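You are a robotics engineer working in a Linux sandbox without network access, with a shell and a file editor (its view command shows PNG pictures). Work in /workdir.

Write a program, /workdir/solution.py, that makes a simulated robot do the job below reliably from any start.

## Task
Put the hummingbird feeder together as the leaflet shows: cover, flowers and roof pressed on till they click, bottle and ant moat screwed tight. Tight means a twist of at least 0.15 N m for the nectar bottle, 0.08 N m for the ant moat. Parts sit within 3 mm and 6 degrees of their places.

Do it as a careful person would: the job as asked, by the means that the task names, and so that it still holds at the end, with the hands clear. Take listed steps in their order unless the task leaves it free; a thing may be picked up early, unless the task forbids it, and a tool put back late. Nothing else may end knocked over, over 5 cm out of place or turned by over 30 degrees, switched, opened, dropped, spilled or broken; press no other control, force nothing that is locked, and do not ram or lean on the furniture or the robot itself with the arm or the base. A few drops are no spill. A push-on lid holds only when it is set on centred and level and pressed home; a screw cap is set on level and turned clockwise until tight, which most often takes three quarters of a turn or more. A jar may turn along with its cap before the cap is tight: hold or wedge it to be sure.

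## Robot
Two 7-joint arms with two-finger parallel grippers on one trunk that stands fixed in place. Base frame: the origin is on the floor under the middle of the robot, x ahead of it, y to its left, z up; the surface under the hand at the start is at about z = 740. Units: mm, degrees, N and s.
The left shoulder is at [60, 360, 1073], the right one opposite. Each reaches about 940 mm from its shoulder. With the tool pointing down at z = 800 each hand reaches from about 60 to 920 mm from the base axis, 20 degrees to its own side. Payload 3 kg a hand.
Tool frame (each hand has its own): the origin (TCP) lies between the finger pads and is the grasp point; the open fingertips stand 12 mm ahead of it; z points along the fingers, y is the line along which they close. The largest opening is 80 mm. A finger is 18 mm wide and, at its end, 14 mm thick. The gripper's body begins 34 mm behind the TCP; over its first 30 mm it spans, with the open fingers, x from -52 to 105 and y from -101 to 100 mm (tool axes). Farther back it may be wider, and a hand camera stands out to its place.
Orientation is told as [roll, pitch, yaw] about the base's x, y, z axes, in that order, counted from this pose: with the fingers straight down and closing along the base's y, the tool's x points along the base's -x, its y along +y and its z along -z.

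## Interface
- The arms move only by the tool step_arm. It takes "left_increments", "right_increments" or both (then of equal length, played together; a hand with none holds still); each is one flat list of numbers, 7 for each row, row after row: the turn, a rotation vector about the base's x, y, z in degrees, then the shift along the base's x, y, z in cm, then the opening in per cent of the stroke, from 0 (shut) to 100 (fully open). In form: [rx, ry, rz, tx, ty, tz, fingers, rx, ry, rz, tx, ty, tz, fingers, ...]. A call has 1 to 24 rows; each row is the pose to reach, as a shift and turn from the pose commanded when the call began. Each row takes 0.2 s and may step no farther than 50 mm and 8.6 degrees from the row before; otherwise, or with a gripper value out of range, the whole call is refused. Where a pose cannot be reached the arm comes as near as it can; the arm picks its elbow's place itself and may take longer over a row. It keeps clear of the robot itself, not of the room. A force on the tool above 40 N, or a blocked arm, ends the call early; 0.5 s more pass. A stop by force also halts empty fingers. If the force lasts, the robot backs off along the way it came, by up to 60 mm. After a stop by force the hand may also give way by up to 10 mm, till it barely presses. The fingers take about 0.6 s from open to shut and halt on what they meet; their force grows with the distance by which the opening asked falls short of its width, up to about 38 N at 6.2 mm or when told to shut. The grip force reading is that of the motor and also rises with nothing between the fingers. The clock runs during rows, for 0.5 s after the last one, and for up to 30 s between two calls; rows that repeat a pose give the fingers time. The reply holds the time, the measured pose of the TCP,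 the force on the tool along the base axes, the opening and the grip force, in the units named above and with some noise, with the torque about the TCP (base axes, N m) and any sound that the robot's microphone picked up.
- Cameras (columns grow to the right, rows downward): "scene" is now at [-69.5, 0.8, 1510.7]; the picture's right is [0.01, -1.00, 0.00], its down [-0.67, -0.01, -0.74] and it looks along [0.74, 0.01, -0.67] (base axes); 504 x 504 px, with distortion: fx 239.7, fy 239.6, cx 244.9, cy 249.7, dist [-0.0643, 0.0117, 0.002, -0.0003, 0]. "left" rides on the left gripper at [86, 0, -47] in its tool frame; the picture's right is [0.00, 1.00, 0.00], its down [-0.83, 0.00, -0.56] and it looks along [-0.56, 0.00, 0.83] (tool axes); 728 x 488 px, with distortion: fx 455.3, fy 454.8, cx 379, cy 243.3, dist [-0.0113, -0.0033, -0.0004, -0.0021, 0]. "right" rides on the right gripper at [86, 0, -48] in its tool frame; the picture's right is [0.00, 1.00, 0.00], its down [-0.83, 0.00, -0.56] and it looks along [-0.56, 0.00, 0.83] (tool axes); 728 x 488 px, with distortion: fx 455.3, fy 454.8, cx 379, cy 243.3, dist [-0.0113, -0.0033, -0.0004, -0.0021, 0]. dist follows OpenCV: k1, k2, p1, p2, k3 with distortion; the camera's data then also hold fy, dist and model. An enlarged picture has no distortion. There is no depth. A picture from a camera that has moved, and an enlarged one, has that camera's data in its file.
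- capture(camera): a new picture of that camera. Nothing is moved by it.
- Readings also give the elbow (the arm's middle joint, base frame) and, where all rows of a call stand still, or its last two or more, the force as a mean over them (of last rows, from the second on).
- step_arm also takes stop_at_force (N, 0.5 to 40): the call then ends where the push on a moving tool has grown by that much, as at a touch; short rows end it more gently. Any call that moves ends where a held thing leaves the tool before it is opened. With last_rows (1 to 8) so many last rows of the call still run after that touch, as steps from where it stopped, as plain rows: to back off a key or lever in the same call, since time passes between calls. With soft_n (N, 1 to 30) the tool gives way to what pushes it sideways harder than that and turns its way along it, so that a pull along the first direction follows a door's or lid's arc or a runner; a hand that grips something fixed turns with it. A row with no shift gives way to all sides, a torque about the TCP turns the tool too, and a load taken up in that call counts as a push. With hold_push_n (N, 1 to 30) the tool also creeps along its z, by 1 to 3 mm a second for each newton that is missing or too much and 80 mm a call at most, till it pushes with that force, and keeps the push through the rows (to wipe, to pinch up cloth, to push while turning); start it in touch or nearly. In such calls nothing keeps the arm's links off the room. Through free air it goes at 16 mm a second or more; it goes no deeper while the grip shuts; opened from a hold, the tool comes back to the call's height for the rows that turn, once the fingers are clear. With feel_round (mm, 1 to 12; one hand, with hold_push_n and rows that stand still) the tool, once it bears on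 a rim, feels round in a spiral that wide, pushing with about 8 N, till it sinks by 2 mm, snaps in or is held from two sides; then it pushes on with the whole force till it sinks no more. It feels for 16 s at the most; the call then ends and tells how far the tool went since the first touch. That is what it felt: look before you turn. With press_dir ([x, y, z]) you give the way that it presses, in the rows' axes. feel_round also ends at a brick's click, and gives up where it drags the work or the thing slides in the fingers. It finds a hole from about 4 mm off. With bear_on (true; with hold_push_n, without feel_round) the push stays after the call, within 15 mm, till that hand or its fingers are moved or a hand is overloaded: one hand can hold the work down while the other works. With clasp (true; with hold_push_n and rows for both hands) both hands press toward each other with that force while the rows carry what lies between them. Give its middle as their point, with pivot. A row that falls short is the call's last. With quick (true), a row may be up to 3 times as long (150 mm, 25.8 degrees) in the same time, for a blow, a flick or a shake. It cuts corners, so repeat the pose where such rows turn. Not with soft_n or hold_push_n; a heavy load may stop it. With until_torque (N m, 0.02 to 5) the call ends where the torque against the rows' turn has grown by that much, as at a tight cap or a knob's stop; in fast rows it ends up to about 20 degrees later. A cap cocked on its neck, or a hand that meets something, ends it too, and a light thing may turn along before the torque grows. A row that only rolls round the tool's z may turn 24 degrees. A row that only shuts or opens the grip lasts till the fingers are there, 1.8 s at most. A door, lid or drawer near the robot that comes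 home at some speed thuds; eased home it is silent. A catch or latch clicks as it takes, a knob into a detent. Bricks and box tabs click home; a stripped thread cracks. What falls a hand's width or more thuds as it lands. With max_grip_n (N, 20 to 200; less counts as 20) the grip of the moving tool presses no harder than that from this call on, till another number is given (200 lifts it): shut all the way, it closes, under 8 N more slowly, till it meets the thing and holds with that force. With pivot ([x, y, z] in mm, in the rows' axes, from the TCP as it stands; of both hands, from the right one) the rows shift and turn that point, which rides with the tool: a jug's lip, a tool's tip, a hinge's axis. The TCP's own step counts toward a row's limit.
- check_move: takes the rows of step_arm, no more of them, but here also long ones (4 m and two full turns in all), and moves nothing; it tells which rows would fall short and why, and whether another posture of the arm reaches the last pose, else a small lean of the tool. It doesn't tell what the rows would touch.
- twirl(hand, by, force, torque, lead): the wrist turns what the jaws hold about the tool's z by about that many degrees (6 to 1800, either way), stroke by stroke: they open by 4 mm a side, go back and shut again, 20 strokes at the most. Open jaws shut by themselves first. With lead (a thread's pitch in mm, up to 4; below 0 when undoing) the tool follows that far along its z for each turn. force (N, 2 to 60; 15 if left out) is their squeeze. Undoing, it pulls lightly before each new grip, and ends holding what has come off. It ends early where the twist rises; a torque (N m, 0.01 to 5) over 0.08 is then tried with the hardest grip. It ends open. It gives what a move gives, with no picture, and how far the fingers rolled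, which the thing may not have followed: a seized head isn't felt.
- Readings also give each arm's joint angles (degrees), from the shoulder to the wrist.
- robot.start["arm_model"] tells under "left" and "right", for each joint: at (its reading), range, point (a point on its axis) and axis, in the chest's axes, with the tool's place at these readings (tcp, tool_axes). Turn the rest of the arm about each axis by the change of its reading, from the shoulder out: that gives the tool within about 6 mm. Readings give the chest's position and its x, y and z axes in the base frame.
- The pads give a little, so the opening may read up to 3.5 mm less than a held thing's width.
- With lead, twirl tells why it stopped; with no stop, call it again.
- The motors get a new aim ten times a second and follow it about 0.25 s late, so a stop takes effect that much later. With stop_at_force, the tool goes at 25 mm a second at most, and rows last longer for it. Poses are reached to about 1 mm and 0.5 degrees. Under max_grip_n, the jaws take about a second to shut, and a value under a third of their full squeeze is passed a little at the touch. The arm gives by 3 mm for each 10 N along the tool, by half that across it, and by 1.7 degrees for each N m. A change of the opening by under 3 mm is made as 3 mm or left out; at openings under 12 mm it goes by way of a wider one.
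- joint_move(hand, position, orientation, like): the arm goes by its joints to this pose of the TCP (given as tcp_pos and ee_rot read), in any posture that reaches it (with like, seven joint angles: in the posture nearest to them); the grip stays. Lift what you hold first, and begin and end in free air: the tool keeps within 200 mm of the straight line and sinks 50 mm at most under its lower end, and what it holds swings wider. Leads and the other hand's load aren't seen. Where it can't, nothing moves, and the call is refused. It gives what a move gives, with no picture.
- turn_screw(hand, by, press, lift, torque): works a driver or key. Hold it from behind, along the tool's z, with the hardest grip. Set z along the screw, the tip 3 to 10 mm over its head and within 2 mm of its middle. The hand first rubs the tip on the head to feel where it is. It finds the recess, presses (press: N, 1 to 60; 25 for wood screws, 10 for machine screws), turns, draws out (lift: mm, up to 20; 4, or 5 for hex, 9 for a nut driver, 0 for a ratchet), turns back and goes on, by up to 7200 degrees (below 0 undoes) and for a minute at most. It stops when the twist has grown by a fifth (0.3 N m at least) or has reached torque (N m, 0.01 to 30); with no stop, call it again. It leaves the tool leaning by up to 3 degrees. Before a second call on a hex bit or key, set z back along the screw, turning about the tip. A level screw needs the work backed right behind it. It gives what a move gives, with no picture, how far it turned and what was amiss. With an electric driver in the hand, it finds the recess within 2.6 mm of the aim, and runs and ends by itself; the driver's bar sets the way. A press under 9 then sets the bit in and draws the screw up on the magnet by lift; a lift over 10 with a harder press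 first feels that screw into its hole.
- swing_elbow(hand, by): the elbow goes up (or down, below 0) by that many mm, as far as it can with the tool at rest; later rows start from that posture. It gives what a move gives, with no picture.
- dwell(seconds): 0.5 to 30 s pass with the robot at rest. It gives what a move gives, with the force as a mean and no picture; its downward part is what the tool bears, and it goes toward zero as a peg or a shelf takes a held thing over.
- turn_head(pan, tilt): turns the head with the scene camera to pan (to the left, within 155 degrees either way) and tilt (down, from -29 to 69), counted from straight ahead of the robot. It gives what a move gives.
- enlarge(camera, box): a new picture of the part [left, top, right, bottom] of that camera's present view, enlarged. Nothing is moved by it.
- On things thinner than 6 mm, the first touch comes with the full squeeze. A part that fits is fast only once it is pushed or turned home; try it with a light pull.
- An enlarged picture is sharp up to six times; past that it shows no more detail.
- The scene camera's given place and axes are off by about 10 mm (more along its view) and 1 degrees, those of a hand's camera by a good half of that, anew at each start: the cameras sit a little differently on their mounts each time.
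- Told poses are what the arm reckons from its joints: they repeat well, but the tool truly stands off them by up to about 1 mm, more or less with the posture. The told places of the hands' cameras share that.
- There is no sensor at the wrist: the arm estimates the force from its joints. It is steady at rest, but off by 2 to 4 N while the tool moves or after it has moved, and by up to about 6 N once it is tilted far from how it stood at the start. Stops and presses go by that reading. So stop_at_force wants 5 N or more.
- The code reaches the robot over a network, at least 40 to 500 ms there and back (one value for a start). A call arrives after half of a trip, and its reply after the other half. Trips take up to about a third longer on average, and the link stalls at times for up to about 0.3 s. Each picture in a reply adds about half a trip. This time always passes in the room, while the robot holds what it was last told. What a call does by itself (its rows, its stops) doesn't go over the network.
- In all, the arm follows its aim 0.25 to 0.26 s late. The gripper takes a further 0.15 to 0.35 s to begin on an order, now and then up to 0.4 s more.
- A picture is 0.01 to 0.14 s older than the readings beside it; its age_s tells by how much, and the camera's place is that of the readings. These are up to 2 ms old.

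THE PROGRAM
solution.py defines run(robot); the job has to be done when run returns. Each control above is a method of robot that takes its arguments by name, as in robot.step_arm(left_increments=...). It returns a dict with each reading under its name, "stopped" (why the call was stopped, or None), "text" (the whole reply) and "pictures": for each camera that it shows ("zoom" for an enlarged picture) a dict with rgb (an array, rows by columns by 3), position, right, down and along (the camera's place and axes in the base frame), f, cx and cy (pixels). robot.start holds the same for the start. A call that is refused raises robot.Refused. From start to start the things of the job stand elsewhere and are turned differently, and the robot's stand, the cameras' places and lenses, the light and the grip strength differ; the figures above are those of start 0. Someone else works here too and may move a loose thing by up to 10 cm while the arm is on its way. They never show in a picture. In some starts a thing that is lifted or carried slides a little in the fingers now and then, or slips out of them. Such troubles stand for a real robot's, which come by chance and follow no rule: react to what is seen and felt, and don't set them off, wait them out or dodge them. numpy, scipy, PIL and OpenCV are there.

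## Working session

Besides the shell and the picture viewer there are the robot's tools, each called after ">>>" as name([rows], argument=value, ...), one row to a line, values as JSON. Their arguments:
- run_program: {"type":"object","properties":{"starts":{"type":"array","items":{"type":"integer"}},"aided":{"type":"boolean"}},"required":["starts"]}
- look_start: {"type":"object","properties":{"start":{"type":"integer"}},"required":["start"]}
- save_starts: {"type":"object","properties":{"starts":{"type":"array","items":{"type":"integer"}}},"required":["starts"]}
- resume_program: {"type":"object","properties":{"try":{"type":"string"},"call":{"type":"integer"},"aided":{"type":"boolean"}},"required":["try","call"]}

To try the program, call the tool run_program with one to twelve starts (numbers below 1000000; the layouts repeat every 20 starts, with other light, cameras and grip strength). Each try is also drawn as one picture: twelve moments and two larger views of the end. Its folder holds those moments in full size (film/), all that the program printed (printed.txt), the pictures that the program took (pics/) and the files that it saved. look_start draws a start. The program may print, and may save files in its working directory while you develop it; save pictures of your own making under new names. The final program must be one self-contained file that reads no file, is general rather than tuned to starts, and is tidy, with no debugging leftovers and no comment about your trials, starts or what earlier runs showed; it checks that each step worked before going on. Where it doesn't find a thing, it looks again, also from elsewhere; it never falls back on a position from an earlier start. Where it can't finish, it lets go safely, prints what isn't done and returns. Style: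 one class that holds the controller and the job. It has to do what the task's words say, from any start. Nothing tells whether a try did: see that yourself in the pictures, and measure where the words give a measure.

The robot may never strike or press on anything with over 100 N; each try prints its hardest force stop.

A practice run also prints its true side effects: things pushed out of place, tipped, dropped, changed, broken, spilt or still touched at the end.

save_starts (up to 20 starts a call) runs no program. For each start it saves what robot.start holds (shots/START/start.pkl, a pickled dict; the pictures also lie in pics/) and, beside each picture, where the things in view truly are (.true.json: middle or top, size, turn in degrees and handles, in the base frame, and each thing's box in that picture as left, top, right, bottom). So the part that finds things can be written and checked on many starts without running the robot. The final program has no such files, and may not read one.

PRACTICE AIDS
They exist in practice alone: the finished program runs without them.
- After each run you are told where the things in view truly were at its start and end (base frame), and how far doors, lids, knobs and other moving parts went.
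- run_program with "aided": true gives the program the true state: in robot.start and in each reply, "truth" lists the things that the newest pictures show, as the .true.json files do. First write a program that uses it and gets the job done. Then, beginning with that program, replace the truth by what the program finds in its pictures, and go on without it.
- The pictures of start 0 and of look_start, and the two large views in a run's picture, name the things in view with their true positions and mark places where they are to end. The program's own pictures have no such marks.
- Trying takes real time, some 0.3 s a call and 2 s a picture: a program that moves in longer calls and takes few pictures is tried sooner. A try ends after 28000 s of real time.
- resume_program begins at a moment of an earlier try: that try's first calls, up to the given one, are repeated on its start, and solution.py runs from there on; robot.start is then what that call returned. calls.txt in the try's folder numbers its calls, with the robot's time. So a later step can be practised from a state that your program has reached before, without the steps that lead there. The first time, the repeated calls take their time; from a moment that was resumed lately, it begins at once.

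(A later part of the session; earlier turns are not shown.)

```bash
cd /workdir && ls && wc -l src/*.py && cat dev/build.sh && cat src/e_job.py
```

```text
dev
pics
runs
shots
solution.py
src
src_025
src_028
start0
tab.py
   90 src/a_geom.py
  124 src/b_shapes.py
  361 src/c_vision.py
  163 src/d_plan.py
  791 src/e_job.py
 1529 total
#!/bin/bash
cd /workdir; cat src/[a-e]_*.py > solution.py
[ "$1" = final ] || cat dev/debug.py >> solution.py
python3 -c "
import ast;ast.parse(open('/workdir/solution.py').read())"; wc -l solution.py
# ----------------------------------------------------------------------- job

PARKED = {"left": tool_pose((380, 600, 1050)), "right": tool_pose((380, -520, 1050))}
LOOKOUTS = [
    {"left": tool_pose((450, 400, 1150)), "right": tool_pose((360, -140, 1150))},
    {"left": tool_pose((560, 250, 1130), -90), "right": tool_pose((520, -260, 1130), 90)},
    {"left": tool_pose((540, 520, 1120), -160), "right": tool_pose((560, 0, 1120), 170)},
]
CALIBRATION = [(-130, (0, 0, 130), 0), (-45, (-30, 40, 190), 0), (45, (0, -40, 130), 15),
               (130, (0, 0, 130), 0), (130, (-50, 0, 170), -15)]
LEVELS = TABLE + np.array([0, 4, 12, 42])  # the table, the trays, the blocks on them, the cover
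SEEN = 0.5  # the least merit at which a picture counts as showing a thing
ATTEMPTS = 10
NUDGES = [0 * UP, 0 * UP, *around(2.2, 6)[[0, 3, 1, 4, 2, 5]]]
PRESSES = (8, 12, 16, 20, 24, 28, 32, 32, 32, 32, 32)
# The feeder looks the same after each fifth of a turn. These strokes leave it in between, so that
# it shows when it has turned along.
STROKE, LAST_STROKE = 180.0, 48.0


class FeederAssembly:
    """Drives the arms, keeps track of the things on the table and builds the feeder."""

    def __init__(self, robot):
        self.robot = robot
        self.readings = dict(robot.start)
        self.aim = {hand: self.tool(hand) for hand in SHOULDER}
        self.opening = dict.fromkeys(SHOULDER, 80.0)
        self.mounts = {hand: inverse(self.tool(hand)) @ told_pose(robot.start["pictures"][hand])
                       for hand in SHOULDER}
        self.calibrated = []
        self.hand = "right"
        self.sounds = ""
        self.things = []
        self.wanted = {kind: known.count for kind, known in THINGS.items()}
        self.misses = []
        self.leads = []
        self.blanks = []
        self.strayed = set()
        self.surveys = 0
        self.work = None
        self.grip = None
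        self.site = None
        self.flowers = 0

    # -- moving

    def call(self, control, **arguments):
        reply = getattr(self.robot, control)(**arguments)
        self.readings.update(reply)
        self.sounds += f" {reply.get('heard') or ''}"
        return reply

    def tool(self, hand=None):
        hand = hand or self.hand
        frame = pose(self.readings[f"{hand}_tcp_pos"])
        frame[:3, :3] = Rotation.from_euler("xyz", self.readings[f"{hand}_ee_rot"], True).as_matrix()
        return frame @ POINT_DOWN

    def play(self, poses, **options):
        """Send the poses to the working arm as rows; tells whether it went through them all."""
        hand = self.hand
        for first in range(0, len(poses), 21):
            rows = []
            for goal in poses[first:first + 21]:
                rows += [*turn_between(self.aim[hand], goal), *(goal - self.aim[hand])[:3, 3] / 10,
                         self.opening[hand] / 0.8]
            reply = self.call("step_arm", **{f"{hand}_increments": list(map(float, rows))}, **options)
            if reply["stopped"] or "out of reach" in reply["text"]:
                self.aim[hand] = self.tool()
                return False
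            self.aim[hand] = goal
        return True

    def move(self, *goals, step=45.0):
        """Go through free air, then correct the reckoning of the commanded pose."""
        corners = [self.tool(), *goals]
        poses = [tool for start, end in zip(corners, goals)
                 for tool in glide(self.hand, start, end, step)]
        if not self.play(poses):
            raise RuntimeError("the arm was stopped on its way")
        aim, tool = self.aim[self.hand], self.tool()
        shift, turn = (tool - aim)[:3, 3], turn_between(aim, tool)
        share = 1.0 if length(shift) > 1.3 or length(turn) > 0.9 else 0.3
        self.aim[self.hand] = pose(share * shift) @ swivelled(aim, share * turn)

    def lift(self, height):
        self.move(rise(height) @ self.tool(), step=15.0)

    def use(self, hand):
        """Make this the working hand, with the other out of its way."""
        if hand != self.hand:
            self.travel(PARKED[self.hand])
            self.hand = hand

    def boxes(self):
        if self.grip is None:
            return hand_boxes(self.opening[self.hand])
        return hand_boxes(PARTS[self.work.kind].width, carried(inverse(self.grip), self.work.shape.bulk))

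    def obstacles(self, but=None):
        held = None if self.grip is None else self.work
        return np.vstack([np.zeros((0, 3))] + [carried(thing.pose, thing.shape.bulk) for thing
                                               in self.things if thing is not but and thing is not held])

    def travel(self, goal):
        """Go to the goal on the lowest way that clears everything."""
        start, boxes, points = self.tool(), self.boxes(), self.obstacles()
        far = length((goal - start)[:2, 3]) > 120 and self.grip is None
        for level in np.arange(900 if far else min(start[2, 3], goal[2, 3]), 1150, 12):
            corners = [rise(max(level - tool[2, 3], 0)) @ tool for tool in (start, goal)]
            cramped = min(glide(self.hand, *corners) or corners,
                          key=lambda tool: stretch_of(self.hand, tool))
            if stretch_of(self.hand, cramped) < 262:
                corners.insert(1, self.in_reach(cramped, 290))
            if all(clearance(tool, boxes, points, 16) > 15 for leg in zip(corners, corners[1:])
                   for tool in glide(self.hand, *leg, 20)):
                break
        self.move(*corners, goal)

    def in_reach(self, tool, least=270):
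        """The pose shifted from or toward the shoulder until the arm is neither folded nor straight."""
        for _ in range(60):
            stretch = stretch_of(self.hand, tool)
            if not least < stretch < 695:
                tool = pose(outward_of(self.hand, tool) * (8 if stretch < 400 else -8)) @ tool
        return tool

    def feel(self, goal, step):
        """Creep to the goal until something is touched; gives the distance that is left."""
        for _ in range(2):
            start = self.tool()
            if self.play(glide(self.hand, start, goal, step), stop_at_force=7):
                break
            if length((goal - self.tool())[:3, 3]) < 4.5:
                break
        return length((goal - self.tool())[:3, 3])

    def jaws(self, opening):
        self.opening[self.hand] = opening
        self.play([self.aim[self.hand]])

    def bear(self, rest, force):
        """Bear straight down with this force, from the resting pose at the tool's present height."""
        rest[2, 3] = self.tool()[2, 3]
        if not self.play([strained(self.hand, rest, force)] * 2):
            raise RuntimeError("the push was stopped")

    def press(self):
        """Press ever harder until a catch snaps in, or in full if one has been heard to let go."""
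        rest = self.aim[self.hand].copy()
        for force in PRESSES:
            if "snap" not in self.sounds or "pop" in self.sounds:
                self.bear(rest, force)
        self.bear(rest, 0)
        self.sounds = self.sounds.replace("pop", "")

    def stroke(self, force, turn):
        """Turn the held part clockwise along its thread, bearing down with this force."""
        rest, pitch = self.aim[self.hand].copy(), PARTS[self.work.kind].pitch
        self.bear(rest, 0.7 * force)
        self.bear(rest, force)
        poses = [rise(-pitch * angle / 360) @ swivelled(rest, -angle * UP)
                 for angle in np.linspace(0, turn, int(turn / 8.4) + 2)[1:]]
        if not self.play([strained(self.hand, tool, force) for tool in poses]):
            raise RuntimeError("the turn was stopped")
        self.bear(poses[-1], 0)

    def holds(self):
        """Whether the part is in the fingers: by their gap, and a soft part also by sight."""
        part, width = PARTS[self.work.kind], self.readings[f"{self.hand}_grip_width"]
        return (width > 0.4 and abs(width - part.width) < 4
                and (not part.squeeze or self.locate_held(self.look())))

    def release(self):
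        self.grip = None
        self.jaws(min(PARTS[self.work.kind].width + 9, PARTS[self.work.kind].openings[0]))

    # -- seeing

    def look(self):
        rows, columns = self.robot.start["pictures"][self.hand]["rgb"].shape[:2]
        picture = self.call("enlarge", camera=self.hand, box=[0, 0, columns, rows])["pictures"]["zoom"]
        if self.grip is not None:
            self.work.pose = self.tool() @ inverse(self.grip)
        return make_view(picture, self.tool(), self.mounts[self.hand],
                         self.readings[f"{self.hand}_grip_width"])

    def look_from(self, goal):
        """Take a picture from the nearest pose to the goal that is in reach and clear."""
        boxes, points, goal = self.boxes(), self.obstacles(), self.in_reach(goal)
        while clearance(goal, boxes, points) < 25 and goal[2, 3] < 1200:
            goal = self.in_reach(rise(10) @ goal)
        self.travel(goal)
        return self.look()

    def look_at(self, place, height, twist=None):
        """Take a picture straight down on this place."""
        twist = np.clip(twist_of(self.hand, self.tool()), -125, 125) if twist is None else twist
        return self.look_from(tool_pose(place + height * UP, easy_yaw(self.hand, place) + twist)
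                              @ pose((0.5 * height - 62, 0, 0)))

    def around_of(self, thing):
        """The other things that may hide a part of this one."""
        return [other for other in self.things if other is not thing and other.shape.solids
                and length((other.pose - thing.pose)[:2, 3]) < other.shape.girth + thing.shape.girth + 120]

    def loose(self, kind):
        return [thing for thing in self.things if thing.kind == kind and not thing.fitted]

    def fitted(self, kind):
        return next(thing for thing in self.things if thing.kind == kind and thing.fitted)

    def missing(self, kind):
        return self.wanted[kind] - sum(thing.kind == kind for thing in self.things)

    def tilts(self, kind):
        return THINGS[kind].tilts + THINGS[kind].leans * (kind in self.strayed)

    def forget(self, thing):
        self.things = [other for other in self.things if other is not thing]
        self.leads.append(thing)

    def observe(self, thing, view, radius=12.0):
        """Find a loose thing again near its place; tells whether the view shows it."""
        others, centre = self.around_of(thing), middle(thing) * [1, 1, 0]
        frames = [pose(-centre) @ thing.pose]
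        if thing.kind in PARTS:
            frames += rests(thing.kind, lowest(thing), self.tilts(thing.kind))
            if tilt_of(thing.pose) > 2:
                frames += [frames[0] @ spin(turn) for turn in turns_of(thing.shape) if turn]
        step = np.clip(thing.shape.radius / 20, 1.5, 4)
        found = recognise(thing, view, frames, centre + disc(radius, step), step,
                          resting_slack(thing.kind), others, tries=3)
        if found.merit < SEEN or lowest(found) < TABLE - 4 or not distinct(found, view, others):
            return False
        thing.pose, thing.merit = found.pose, found.merit
        self.refine(thing, [view])
        return True

    def refine(self, thing, views):
        """Fit closely, taking a nearly upright thing as upright and a flat one as on its level."""
        slack = resting_slack(thing.kind)
        if tilt_of(thing.pose) < 5:
            thing.pose, slack[3:5] = uprighted(thing.pose), (0.01, 0.01)
            level = LEVELS[abs(LEVELS + 0.7 - thing.pose[2, 3]).argmin()]
            if thing.kind == "washer" and abs(level - thing.pose[2, 3]) < 5:
                sight = thing.pose[:3, 3] - views[-1].camera[:3, 3]
                thing.pose[:3, 3] += sight * (level - thing.pose[2, 3]) / sight[2]
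                slack[2] = 0.01
        fit(thing, views, slack, self.around_of(thing), reach=1.5)

    def review(self, views, things, radius=12.0):
        """Check loose things in the view that shows each best, and forget those that are gone."""
        for thing in things:
            shares = [exposure(thing, view, self.around_of(thing)) for view in views]
            if not thing.fitted and max(shares) > 0.3:
                if not self.observe(thing, views[np.argmax(shares)], radius) and max(shares) > 0.7:
                    self.forget(thing)

    def discover(self, views, least):
        """Search the views for whatever is missing."""
        for rivals in [*([kind] for kind in PARTS), FURNISHINGS]:
            found = [thing for kind, view in product(rivals, views) if self.missing(kind)
                     for thing in candidates(kind, view, TABLE + THINGS[kind].stand, self.tilts(kind),
                                             self.missing(kind) + 2, self.things)
                     if thing.merit >= least and distinct(thing, view, self.things)
                     and (kind in FURNISHINGS or exposure(thing, view) > 0.55)]
            for thing in sorted(found, key=lambda thing: tilt_of(thing.pose) / 900 - thing.merit):
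                blanks = sum(length(middle(thing) - place) < 15 for place in self.blanks)
                if self.missing(thing.kind) and blanks < 2 and not self.overlaps(thing):
                    self.things.append(thing)

    def overlaps(self, thing):
        return any((other.kind in PARTS or other.fitted) == (thing.kind in PARTS)
                   and length((middle(other) - middle(thing))[:2])
                   < 0.65 * (other.shape.girth + thing.shape.girth) for other in self.things)

    def survey(self):
        """Look over the whole table with both hands, each time from other places."""
        lookouts, views = LOOKOUTS[self.surveys % len(LOOKOUTS)], []
        for hand in sorted(lookouts, key=lambda hand: hand != self.hand):
            self.use(hand)
            self.opening[hand] = 80.0
            self.travel(lookouts[hand])
            views.append(self.look())
        self.surveys += 1
        self.review(views, list(self.things), 28.0)
        self.discover(views, SEEN)

    def take_stock(self):
        """Look closely at each side of the table, for what was doubtful from afar."""
        places = [middle(thing) for thing in self.things if thing.kind in PARTS and not thing.fitted]
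        self.things = [thing for thing in self.things if thing.merit > 0.65 or thing.fitted]
        for hand in sorted(SHOULDER, key=lambda hand: hand != self.hand):
            side = [place for place in places if nearer_hand(place) == hand]
            if side:
                self.use(hand)
< truncated lines 322-485 >
...       return best

    def fetch(self, kind):
        """Go to a loose part, look at it from high and from low, and lift it."""
        plan, views = self.plan_pick(self.loose(kind), self.calibrated), []
        thing = plan.thing
        self.use(plan.hand)
        for standoff in (110, 35, 35, 35):
            self.opening[self.hand] = plan.opening
            self.travel(plan.tool @ rise(-standoff))
            views.append(self.look())
            before = middle(thing)
            if not self.observe(thing, views[-1], 26.0 if standoff > 50 else 12.0):
                self.forget(thing)
                self.blanks.append(before)
                raise RuntimeError(f"the {kind} is not where it was seen")
            if standoff > 50:
                known = len(self.things)
                self.review(views, [other for other in self.things if other is not thing and length(
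                    (other.pose - thing.pose)[:2, 3]) < other.shape.girth + 110])
                if len(self.things) < known:
                    self.discover(views, 0.6)
            elif length(middle(thing) - before) < 2.5:
                self.refine(thing, views[-2:])
            plan = self.plan_pick([thing], [self.hand])
            above = plan.tool @ rise(-35)
            if length((above - self.tool())[:3, 3]) < 9 and length(turn_between(above, self.tool())) < 10:
                break
        else:
            raise RuntimeError(f"the {kind} does not keep still")
        self.opening[self.hand] = plan.opening
        self.misses.append(plan.tool)
        self.move(above, plan.tool @ rise(-25))
        if self.feel(plan.tool, 4) > 2.5:
            raise RuntimeError(f"the fingers met something at the {kind}")
        self.work = thing
        self.jaws(PARTS[kind].squeeze)
        self.grip = inverse(thing.pose) @ self.tool()
        self.grip = pose(self.grip[:3, 1] * self.off_centre()) @ self.grip
        if self.holds():
            self.lift(30)
        if not self.holds():
            raise RuntimeError(f"the fingers did not get the {kind}")
        self.misses = []

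    def off_centre(self):
        """How far along the closing line the jaws have drawn the part to their middle."""
        part, side = PARTS[self.work.kind], self.grip[:3, 3] @ self.grip[:3, 1]
        centre = np.sign(side) * (84.1 if self.work.kind == "ring" else part.rim)
        return centre + part.grip * self.grip[2, 1] - side

    def hover(self):
        """Carry the held part over its place and measure both; gives the tool's pose at home."""
        kind, part = self.work.kind, PARTS[self.work.kind]
        over, near = rise(part.entry + (85 if part.rim else 45)), None
        for _ in range(4):
            plan = placing(self.hand, kind, self.grip, self.seat(kind), self.obstacles(), near)
            if plan.cost > 35:
                break
            shift = (over @ plan.tool - self.tool())[:3, 3]
            if near is not None and length(shift) < 14 and length(turn_between(near, plan.tool)) < 12:
                self.move(over @ plan.tool)
                return plan.tool
            self.travel(over @ plan.tool)
            near = self.tool()
            if part.base:
                view = self.look()
                if not self.holds():
                    raise RuntimeError(f"the {kind} has slipped out")
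                self.locate_held(view)
                if not self.find_feeder(part.base, view):
                    near = None
        self.put_down()
        raise RuntimeError(f"the {kind} needs another grip")

    def deliver(self):
        """Lower the held part until it rests on its place, probing round if it meets a rim."""
        work, part = self.work, PARTS[self.work.kind]
        for nudge in NUDGES:
            tool = self.hover()
            tool = pose(spin(bearing(tool[:3, 0]))[:3, :3] @ nudge) @ tool
            self.move(rise(part.entry + 4) @ tool, step=20.0)
            height = self.feel(rise(part.touch - 2.5) @ tool, 2) + part.touch - 2.5
            work.pose = self.tool() @ inverse(self.grip)
            if not part.squeeze and not self.holds():
                raise RuntimeError(f"the {work.kind} has slipped out")
            limit = (part.touch + part.entry) / 2 if part.base else np.inf
            if height > limit and self.locate_held(self.look()):  # it may have slid in the fingers
                height = (work.pose - self.seat(work.kind))[2, 3]
            if height <= limit:
                work.fitted = True
                return
            self.lift(20)
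        self.put_down()
        raise RuntimeError(f"the {work.kind} stops {height:.1f} mm over its place")

    def measure(self, view, gap):
        """Find the part on its place, at most gap above it; tells whether the view shows it there."""
        work, seat = self.work, self.seat(self.work.kind)
        frames = [rise(height) @ seat @ spin(turn) for height in np.arange(0, gap + 1, 2.0)
                  for turn in turns_of(work.shape)]
        found = recognise(work, view, frames, disc(6, 1), 1.2, [3, 3, 2, 2, 2, 6],
                          self.around_of(work), tries=3)
        x, y, z = (found.pose - seat)[:3, 3]
        if found.merit < 0.4 or np.hypot(x, y) > 3 or z > gap + 3 or tilt_of(found.pose) > 6 + gap:
            return False
        work.pose = seat @ rise(z if gap else 0) @ spin(bearing((inverse(seat) @ found.pose)[:3, 0]))
        return True

    def inspect(self, gap=0.0, view=None):
        """Check that the part is on its place, at most gap above it, from up to three sides."""
        work, part = self.work, PARTS[self.work.kind]
        for twist in (None, -80, 80):
            top = carried(self.seat(work.kind), work.shape.height * UP)
            view = view or self.look_at(top, 170 if part.rim else 105, twist)
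            if self.find_feeder(work.kind if part.hides else part.base, view) and self.measure(view, gap):
                return
            view = None
        work.fitted = False
        raise RuntimeError(f"the {work.kind} is not on its place")

    def take_hold(self, yaw):
        """Come down on the part that stands on its place and shut the fingers on it."""
        part = PARTS[self.work.kind]
        tool = tool_pose(carried(self.work.pose, (part.grip + part.depths[0]) * UP), yaw)
        self.opening[self.hand] = part.openings[0]
        self.travel(rise(45) @ tool)
        if self.feel(tool, 5) > 2.5:
            raise RuntimeError(f"the fingers met something at the {self.work.kind}")
        self.jaws(0.0)
        self.grip = inverse(self.work.pose) @ self.tool()
        if not self.holds():
            raise RuntimeError(f"the fingers did not get the {self.work.kind}")

    def click(self):
        """Press the part until it is heard to snap in."""
        self.press()
        if "snap" not in self.sounds:
            raise RuntimeError(f"the {self.work.kind} does not click")
        self.work.pose[2, 3] = self.seat(self.work.kind)[2, 3]

    def put_down(self):
        """Set the held part on a free spot of the table, as upright as the grip allows."""
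        work, choices = self.work, []
        spot, boxes = self.free_spot(work, [self.hand]), hand_boxes(PARTS[work.kind].width + 9)
        for twist, pitch in product(range(-90, 91, 15), range(-48, 49, 3)):
            tool = tool_pose(spot, easy_yaw(self.hand, spot) + twist) @ pose(turn=(0, pitch, 0))
            bulk = carried(tool @ inverse(self.grip), work.shape.bulk)
            tool = pose(spot - (*bulk[:, :2].mean(0), bulk[:, 2].min())) @ tool
            if reachable(self.hand, tool):
                choices.append((tilt_of(tool @ inverse(self.grip)) + abs(twist) / 30
                                + tightness(clearance(tool, boxes, self.obstacles(), 5) + 3), tool))
        if not choices:
            raise RuntimeError(f"there is no way to put the {work.kind} down")
        tool = min(choices, key=lambda choice: choice[0])[1]
        self.travel(rise(25) @ tool)
        self.feel(rise(-2) @ tool, 3)
        work.pose = self.tool() @ inverse(self.grip)
        self.leave()
        self.forget(work)
        self.work = None

    def leave(self):
        if self.grip is not None:
            self.release()
        self.lift(45)

    # -- the steps

    def free_spot(self, thing, hands):
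        """A spot on the table with room round it that these hands reach well."""
        points, shoulders = self.obstacles(thing), [SHOULDER[hand] for hand in hands]
        spots = np.stack(np.meshgrid(np.arange(430, 700, 10.0), np.arange(-400, 500, 10.0), [TABLE]),
                         -1).reshape(-1, 3)
        room = [cKDTree(np.vstack([points[points[:, 2] > level, :2], [(0, 9999)]])).query(spots[:, :2])[0]
                - need for level, need in ((0, 95), (TABLE + 75, 140))]
        reach = [730 - length((spots - shoulder)[:, :2]) for shoulder in shoulders]
        near = [length((spots - shoulder)[:, :2]) - 350 for shoulder in shoulders]
        margin = np.minimum(np.min(room + reach + near, axis=0), 55)
        return spots[np.argmax(margin - 0.03 * length(spots - (480, 60, TABLE)))]

    def stand_basin(self, kind):
        """Stand the basin where both hands reach it, and calibrate their cameras on it."""
        if self.work is None:
            self.search(kind)
            basin = self.loose(kind)[0]
            if not self.calibrated:
                self.use(nearer_hand(middle(basin)))
                self.calibrate(basin)
            self.site = self.free_spot(basin, SHOULDER)
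            if length(basin.pose[:3, 3] - self.site) > 15:
                self.fetch(kind)
        if self.grip is not None:
            self.deliver()
            self.work.fitted = False
            self.leave()
        basin, self.work = self.loose(kind)[0], None
        for hand in SHOULDER:
            if hand not in self.calibrated:
                self.use(hand)
                self.calibrate(basin)
        basin.fitted = True
        self.take_stock()

    def set_on(self, kind):
        """Bring the part to its place, unless it is there already."""
        if self.work is None:
            self.sounds = ""
            self.search(kind)
        if self.work is None:
            self.fetch(kind)
        if not self.work.fitted:
            self.deliver()

    def lay_in(self, kind):
        self.set_on(kind)
        self.leave()
        self.inspect()

    def press_on(self, kind):
        self.set_on(kind)
        if self.grip is None:
            self.inspect(gap=4)
            self.take_hold(easy_yaw(self.hand, self.work.pose[:3, 3]))
        self.click()
        self.leave()
        self.inspect()

    def plug_in(self, kind):
        """Let a flower into its port and press it home with the shut fingers."""
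        self.set_on(kind)
        self.leave()
        self.inspect(gap=4)
        if "snap" not in self.sounds:
            top = carried(self.work.pose, self.work.shape.height * UP)
            yaw = easy_yaw(self.hand, top) + twist_of(self.hand, self.tool())
            tool = tool_pose(top + 12.5 * UP, yaw)
            self.opening[self.hand] = 0.0
            self.move(rise(40) @ tool, rise(8) @ tool)
            self.feel(rise(-4) @ tool, 2)
            self.click()
            self.leave()
            self.opening[self.hand] = 40.0
            self.inspect()
        self.things = [thing for thing in self.things if thing is not self.work]
        self.flowers += 1
        self.wanted[kind] -= 1
        self.fitted("cover").shape = COVERS[self.flowers]

    def screw_on(self, kind):
        """Turn the part clockwise until it takes the whole feeder round with it, under a firm push.

        The push sets the twist at which the basin slips on the table: about 0.011 N m for each
        newton, which comes to more than one and a half times what is asked.
        """
        self.set_on(kind)
        self.leave()
        work, part, turn, firm = self.work, PARTS[kind], 0, False
        for _ in range(18):
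            place = carried(work.pose, (part.grip + part.depths[0]) * UP)
            yaw = easy_yaw(self.hand, place) + STROKE / 2
            self.opening[self.hand] = part.openings[0]
            self.travel(tool_pose(place + 50 * UP, yaw))
            view, before = self.look(), self.fitted("cover").pose
            if not self.find_feeder("cover", view):
                turn = 0
                continue
            along = abs(turn_between(before, self.fitted("cover").pose)[2])
            self.inspect(part.touch + 2, view)
            seated = turn and along > 12 and (work.pose - self.seat(kind))[2, 3] < 3.5
            if seated and firm and "pop" not in self.sounds:
                return
            self.take_hold(yaw)
            if "pop" in self.sounds:
                self.press()
            firm, turn = seated, LAST_STROKE if seated else STROKE
            self.stroke(part.push if firm else 10, turn)
            self.leave()
        raise RuntimeError(f"the {kind} does not get tight")

    def recover(self):
        """After a mishap: draw back, keeping hold only of a loose part that is well in the fingers."""
        work = self.work
        if work is not None and (work.fitted or self.grip is None or not self.holds()):
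            if self.grip is not None and not work.fitted:
                work.pose = self.tool() @ inverse(self.grip)
            self.grip = None
            if not work.fitted:
                self.forget(work)
                self.work = None
            self.jaws(max(self.readings[f"{self.hand}_grip_width"], PARTS[work.kind].openings[0]))
        if self.tool()[2, 3] < 1040:
            self.lift(40)

    def withdraw(self, _):
        """Set down whatever is still held and take the hand away."""
        if self.work is not None:
            self.recover()
        if self.grip is not None:
            self.put_down()
        self.travel(PARKED[self.hand])

    def carry_out(self, step, kind=None):
        """Do one step, recovering from mishaps; tells whether it got done."""
        for attempt in range(ATTEMPTS):
            try:
                if attempt:
                    self.recover()
                step(kind)
                self.work = None
                return True
            except (RuntimeError, ValueError, self.robot.Refused) as trouble:
                print(f"Mishap: {trouble}.")
        return False

    def run(self):
        steps = [(self.stand_basin, "basin"), (self.lay_in, "ring"), (self.press_on, "cover"),
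                 *[(self.plug_in, "flower")] * 5, (self.lay_in, "washer"), (self.screw_on, "bottle"),
                 (self.press_on, "roof"), (self.screw_on, "moat")]
        while steps and self.carry_out(*steps[0]):
            steps.pop(0)
        self.carry_out(self.withdraw)
        if steps:
            print("Not done: " + ", ".join(kind for _, kind in steps))
        else:
            print("The feeder is assembled.")


def run(robot):
    FeederAssembly(robot).run()
```

```bash
cd /workdir && sed -n 318,490p src/e_job.py
```

```text
        for twist in (-70, 70):
            if self.missing(kind) and PARTS[kind].base and not near and (places or not self.loose(kind)):
                self.search_feeder(kind, twist)
        for _ in LOOKOUTS:
            if not self.work and not self.loose(kind):
                self.survey()
        if not self.work and not self.loose(kind):
            raise RuntimeError(f"no {kind} is to be seen")

    def search_feeder(self, kind, twist):
        """Look for a missing part on the feeder, where it may even have fallen into its place."""
        part, seat = PARTS[kind], self.seat(kind)
        axis = self.fitted(part.base).pose[:3, 3]
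        view = self.look_at(np.r_[axis[:2], seat[2, 3] + SHAPES[kind].height], 150, twist)
        found = [thing for thing in candidates(kind, view, seat[2, 3] + 4, self.tilts(kind), 3, self.things)
                 if thing.merit > 0.62 and length((middle(thing) - axis)[:2]) < 65
                 and distinct(thing, view, self.things)]
        if found:
            thing = max(found, key=lambda thing: thing.merit)
            self.things.append(thing)
            x, y, z = (thing.pose - seat)[:3, 3]
            if np.hypot(x, y) < 3.5 and z < part.touch + 4 and tilt_of(thing.pose) < 10:
                self.work, thing.fitted = thing, True

    def calibrate(self, basin):
        """Work out how the working hand's camera sits on its mount, from views of the basin."""
        top, others = carried(basin.pose, 34 * UP), self.around_of(basin)
        basin.pose, views, shifts = pose((*top[:2], TABLE)), [], []
        self.opening[self.hand] = 80.0
        for twist, offset, pitch in CALIBRATION:
            views.append(self.look_from(pose(top) @ spin(easy_yaw(self.hand, top) + twist)
                                        @ pose(turn=(0, pitch, 0)) @ tool_pose(offset)))
            frames = [rise(height) @ basin.pose for height in range(-12, 13, 3)]
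            found = recognise(basin, views[-1], frames, disc(32, 2), 2, [5, 5, 4, 1, 1, 3], others)
            shifts.append((found.pose - basin.pose)[:3, 3])
            if found.merit < 0.6:
                self.forget(basin)
                raise RuntimeError("the basin is not where it was seen")
        mount = fit(basin, views, [10, 10, 0.1, 0.01, 0.01, 3], others, reach=2, shifts=shifts)
        if min(merit(basin, view, others) for view in views) < 0.6:
            self.forget(basin)
            raise RuntimeError("the views of the basin do not agree")
        self.mounts[self.hand] = self.mounts[self.hand] @ mount
        self.calibrated.append(self.hand)

    def locate_feeder(self, kind, view, radius=8.0):
        """Measure one fitted part and shift the whole feeder with it; tells whether it is seen."""
        thing = self.fitted(kind)
        others, place = self.around_of(thing), thing.pose[:3, 3] * [1, 1, 0]
        if radius > 20:
            others = [other for other in others if not other.fitted]
        turns = turns_of(thing.shape) if radius > 20 or not thing.shape.period else range(-36, 36, 3)
        frames = [pose(-place) @ thing.pose @ spin(turn) for turn in turns]
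        step = max(1.5, radius / 40)
        found = recognise(thing, view, frames, place + disc(radius, step), step,
                          [4, 4, 0.1, 0.01, 0.01, 4], others, tries=1)
        if found.merit >= SEEN:
            change = found.pose @ inverse(thing.pose)
            change[2, 3] = 0
            for other in self.things:
                if other.fitted:
                    other.pose = change @ other.pose
        return found.merit >= SEEN

    def find_feeder(self, kind, view):
        """Make sure of the feeder's place, looking round for it if this view does not show it."""
        kind = "cover" if kind == "bottle" else kind  # the bottle is see-through
        if self.locate_feeder(kind, view):
            return True
        for twist in (None, -90, 90):
            view = self.look_at(middle(self.fitted(kind)), 260, twist)
            if self.locate_feeder(kind, view, 120.0):
                return False
        raise RuntimeError("the feeder is not to be seen")

    def locate_held(self, view):
        """Measure how the part sits in the fingers; tells whether the view shows it there.

        One view gives no depth, so a part is taken to have slid along the fingers, if at all,
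        and a flat one at their tips across them.
        """
        work, tool = self.work, self.tool()
        if PARTS[work.kind].rim:
            turns = [(0, 0, swivel) for swivel in range(-8, 9, 2)]
            shifts, slack = disc(2.5, 1.25) @ tool[:3, [0, 2, 1]].T, [1.5, 0.7, 1.5, 0.4, 0.6, 3]
        elif PARTS[work.kind].squeeze:
            turns = [(0, 0, 0)]
            shifts, slack = np.outer(np.arange(-6, 7), tool[:3, 0]), [3, 0.15, 0.2, 0.1, 0.2, 3]
        else:
            turns = [(0, 0, 0)]
            shifts, slack = np.outer(np.arange(-2, 12), tool[:3, 2]), [0.15, 0.15, 3, 0.1, 0.2, 3]
        spins = range(-36, 36, 6) if work.kind == "flower" else [0]
        frames = [tool @ pose(turn=turn) @ inverse(self.grip) @ spin(angle)
                  for turn, angle in product(turns, spins)]
        found = recognise(work, view, frames, shifts, 1.25, slack, axes=tool, tries=3)
        blur = 2.3 if PARTS[work.kind].squeeze else 0  # a soft part is squeezed out of round
        if found.merit >= 0.3 and length(middle(found) - middle(work)) >= blur:
            work.pose, self.grip = found.pose, inverse(found.pose) @ tool
        return found.merit >= 0.3

    # -- handling

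    def seat(self, kind):
        """Where the part belongs."""
        part = PARTS[kind]
        if part.base is None:
            return pose(self.site)
        offset = PORTS[self.flowers] if kind == "flower" else 0 * UP
        return self.fitted(part.base).pose @ pose(offset + part.seat * UP)

    def plan_pick(self, things, hands):
        """The cheapest way for one of the hands to take one of the things and set it on."""
        options, best, placings = [], SimpleNamespace(cost=np.inf), {}
        for thing, hand in product(things, hands):
            for grip, cost in grips(thing):
                tool = thing.pose @ grip
                if all(reachable(hand, at) for at in (tool, tool @ rise(-110), rise(120) @ tool)):
                    cost += abs(twist_of(hand, tool)) / 90 + stretch_of(hand, tool) / 100
                    cost += length(turn_between(self.tool(), tool)) / 60 if hand == self.hand else 3
                    cost += 2 * (tilt_of(thing.pose) > 8 or thing.pose[2, 3] > TABLE + 5.5)
                    cost += 8 * sum(length((tool - miss)[:3, 3]) < 4 and length(turn_between(tool, miss)) < 15
                                    for miss in self.misses)
                    options += [SimpleNamespace(cost=cost + 2 * k, thing=thing, hand=hand, tool=tool,
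                                                grip=grip, opening=opening)
                                for k, opening in enumerate(PARTS[thing.kind].openings)]
        points = {id(thing): self.obstacles(thing) for thing in things}
        for option in sorted(options, key=lambda option: option.cost):
            thing, boxes = option.thing, hand_boxes(option.opening)
            own = carried(thing.pose, thing.shape.bulk)
            for cloud, bonus in ((points[id(thing)], 0), (own, 2.5)):
                if option.cost < best.cost:
                    option.cost += tightness(bonus + min(clearance(option.tool @ rise(-back), boxes,
                                                                   cloud, 5) for back in (0, 15, 35)))
            if option.cost < best.cost:
                key = option.hand, *option.grip[2].round(1)
                if key not in placings:
                    placings[key] = placing(option.hand, thing.kind, option.grip, self.seat(thing.kind),
                                            points[id(thing)]).cost
                option.cost += min(placings[key], 40)
                best = min(best, option, key=lambda option: option.cost)
        if best.cost == np.inf:
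            for thing in things:
                self.forget(thing)
            raise RuntimeError(f"there is no way to take hold of the {things[0].kind}")
        return best

    def fetch(self, kind):
        """Go to a loose part, look at it from high and from low, and lift it."""
        plan, views = self.plan_pick(self.loose(kind), self.calibrated), []
        thing = plan.thing
        self.use(plan.hand)
        for standoff in (110, 35, 35, 35):
            self.opening[self.hand] = plan.opening
            self.travel(plan.tool @ rise(-standoff))
            views.append(self.look())
            before = middle(thing)
            if not self.observe(thing, views[-1], 26.0 if standoff > 50 else 12.0):
                self.forget(thing)
                self.blanks.append(before)
                raise RuntimeError(f"the {kind} is not where it was seen")
            if standoff > 50:
                known = len(self.things)
                self.review(views, [other for other in self.things if other is not thing and length(
                    (other.pose - thing.pose)[:2, 3]) < other.shape.girth + 110])
                if len(self.things) < known:
                    self.discover(views, 0.6)
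            elif length(middle(thing) - before) < 2.5:
                self.refine(thing, views[-2:])
            plan = self.plan_pick([thing], [self.hand])
            above = plan.tool @ rise(-35)
            if length((above - self.tool())[:3, 3]) < 9 and length(turn_between(above, self.tool())) < 10:
                break
        else:
```

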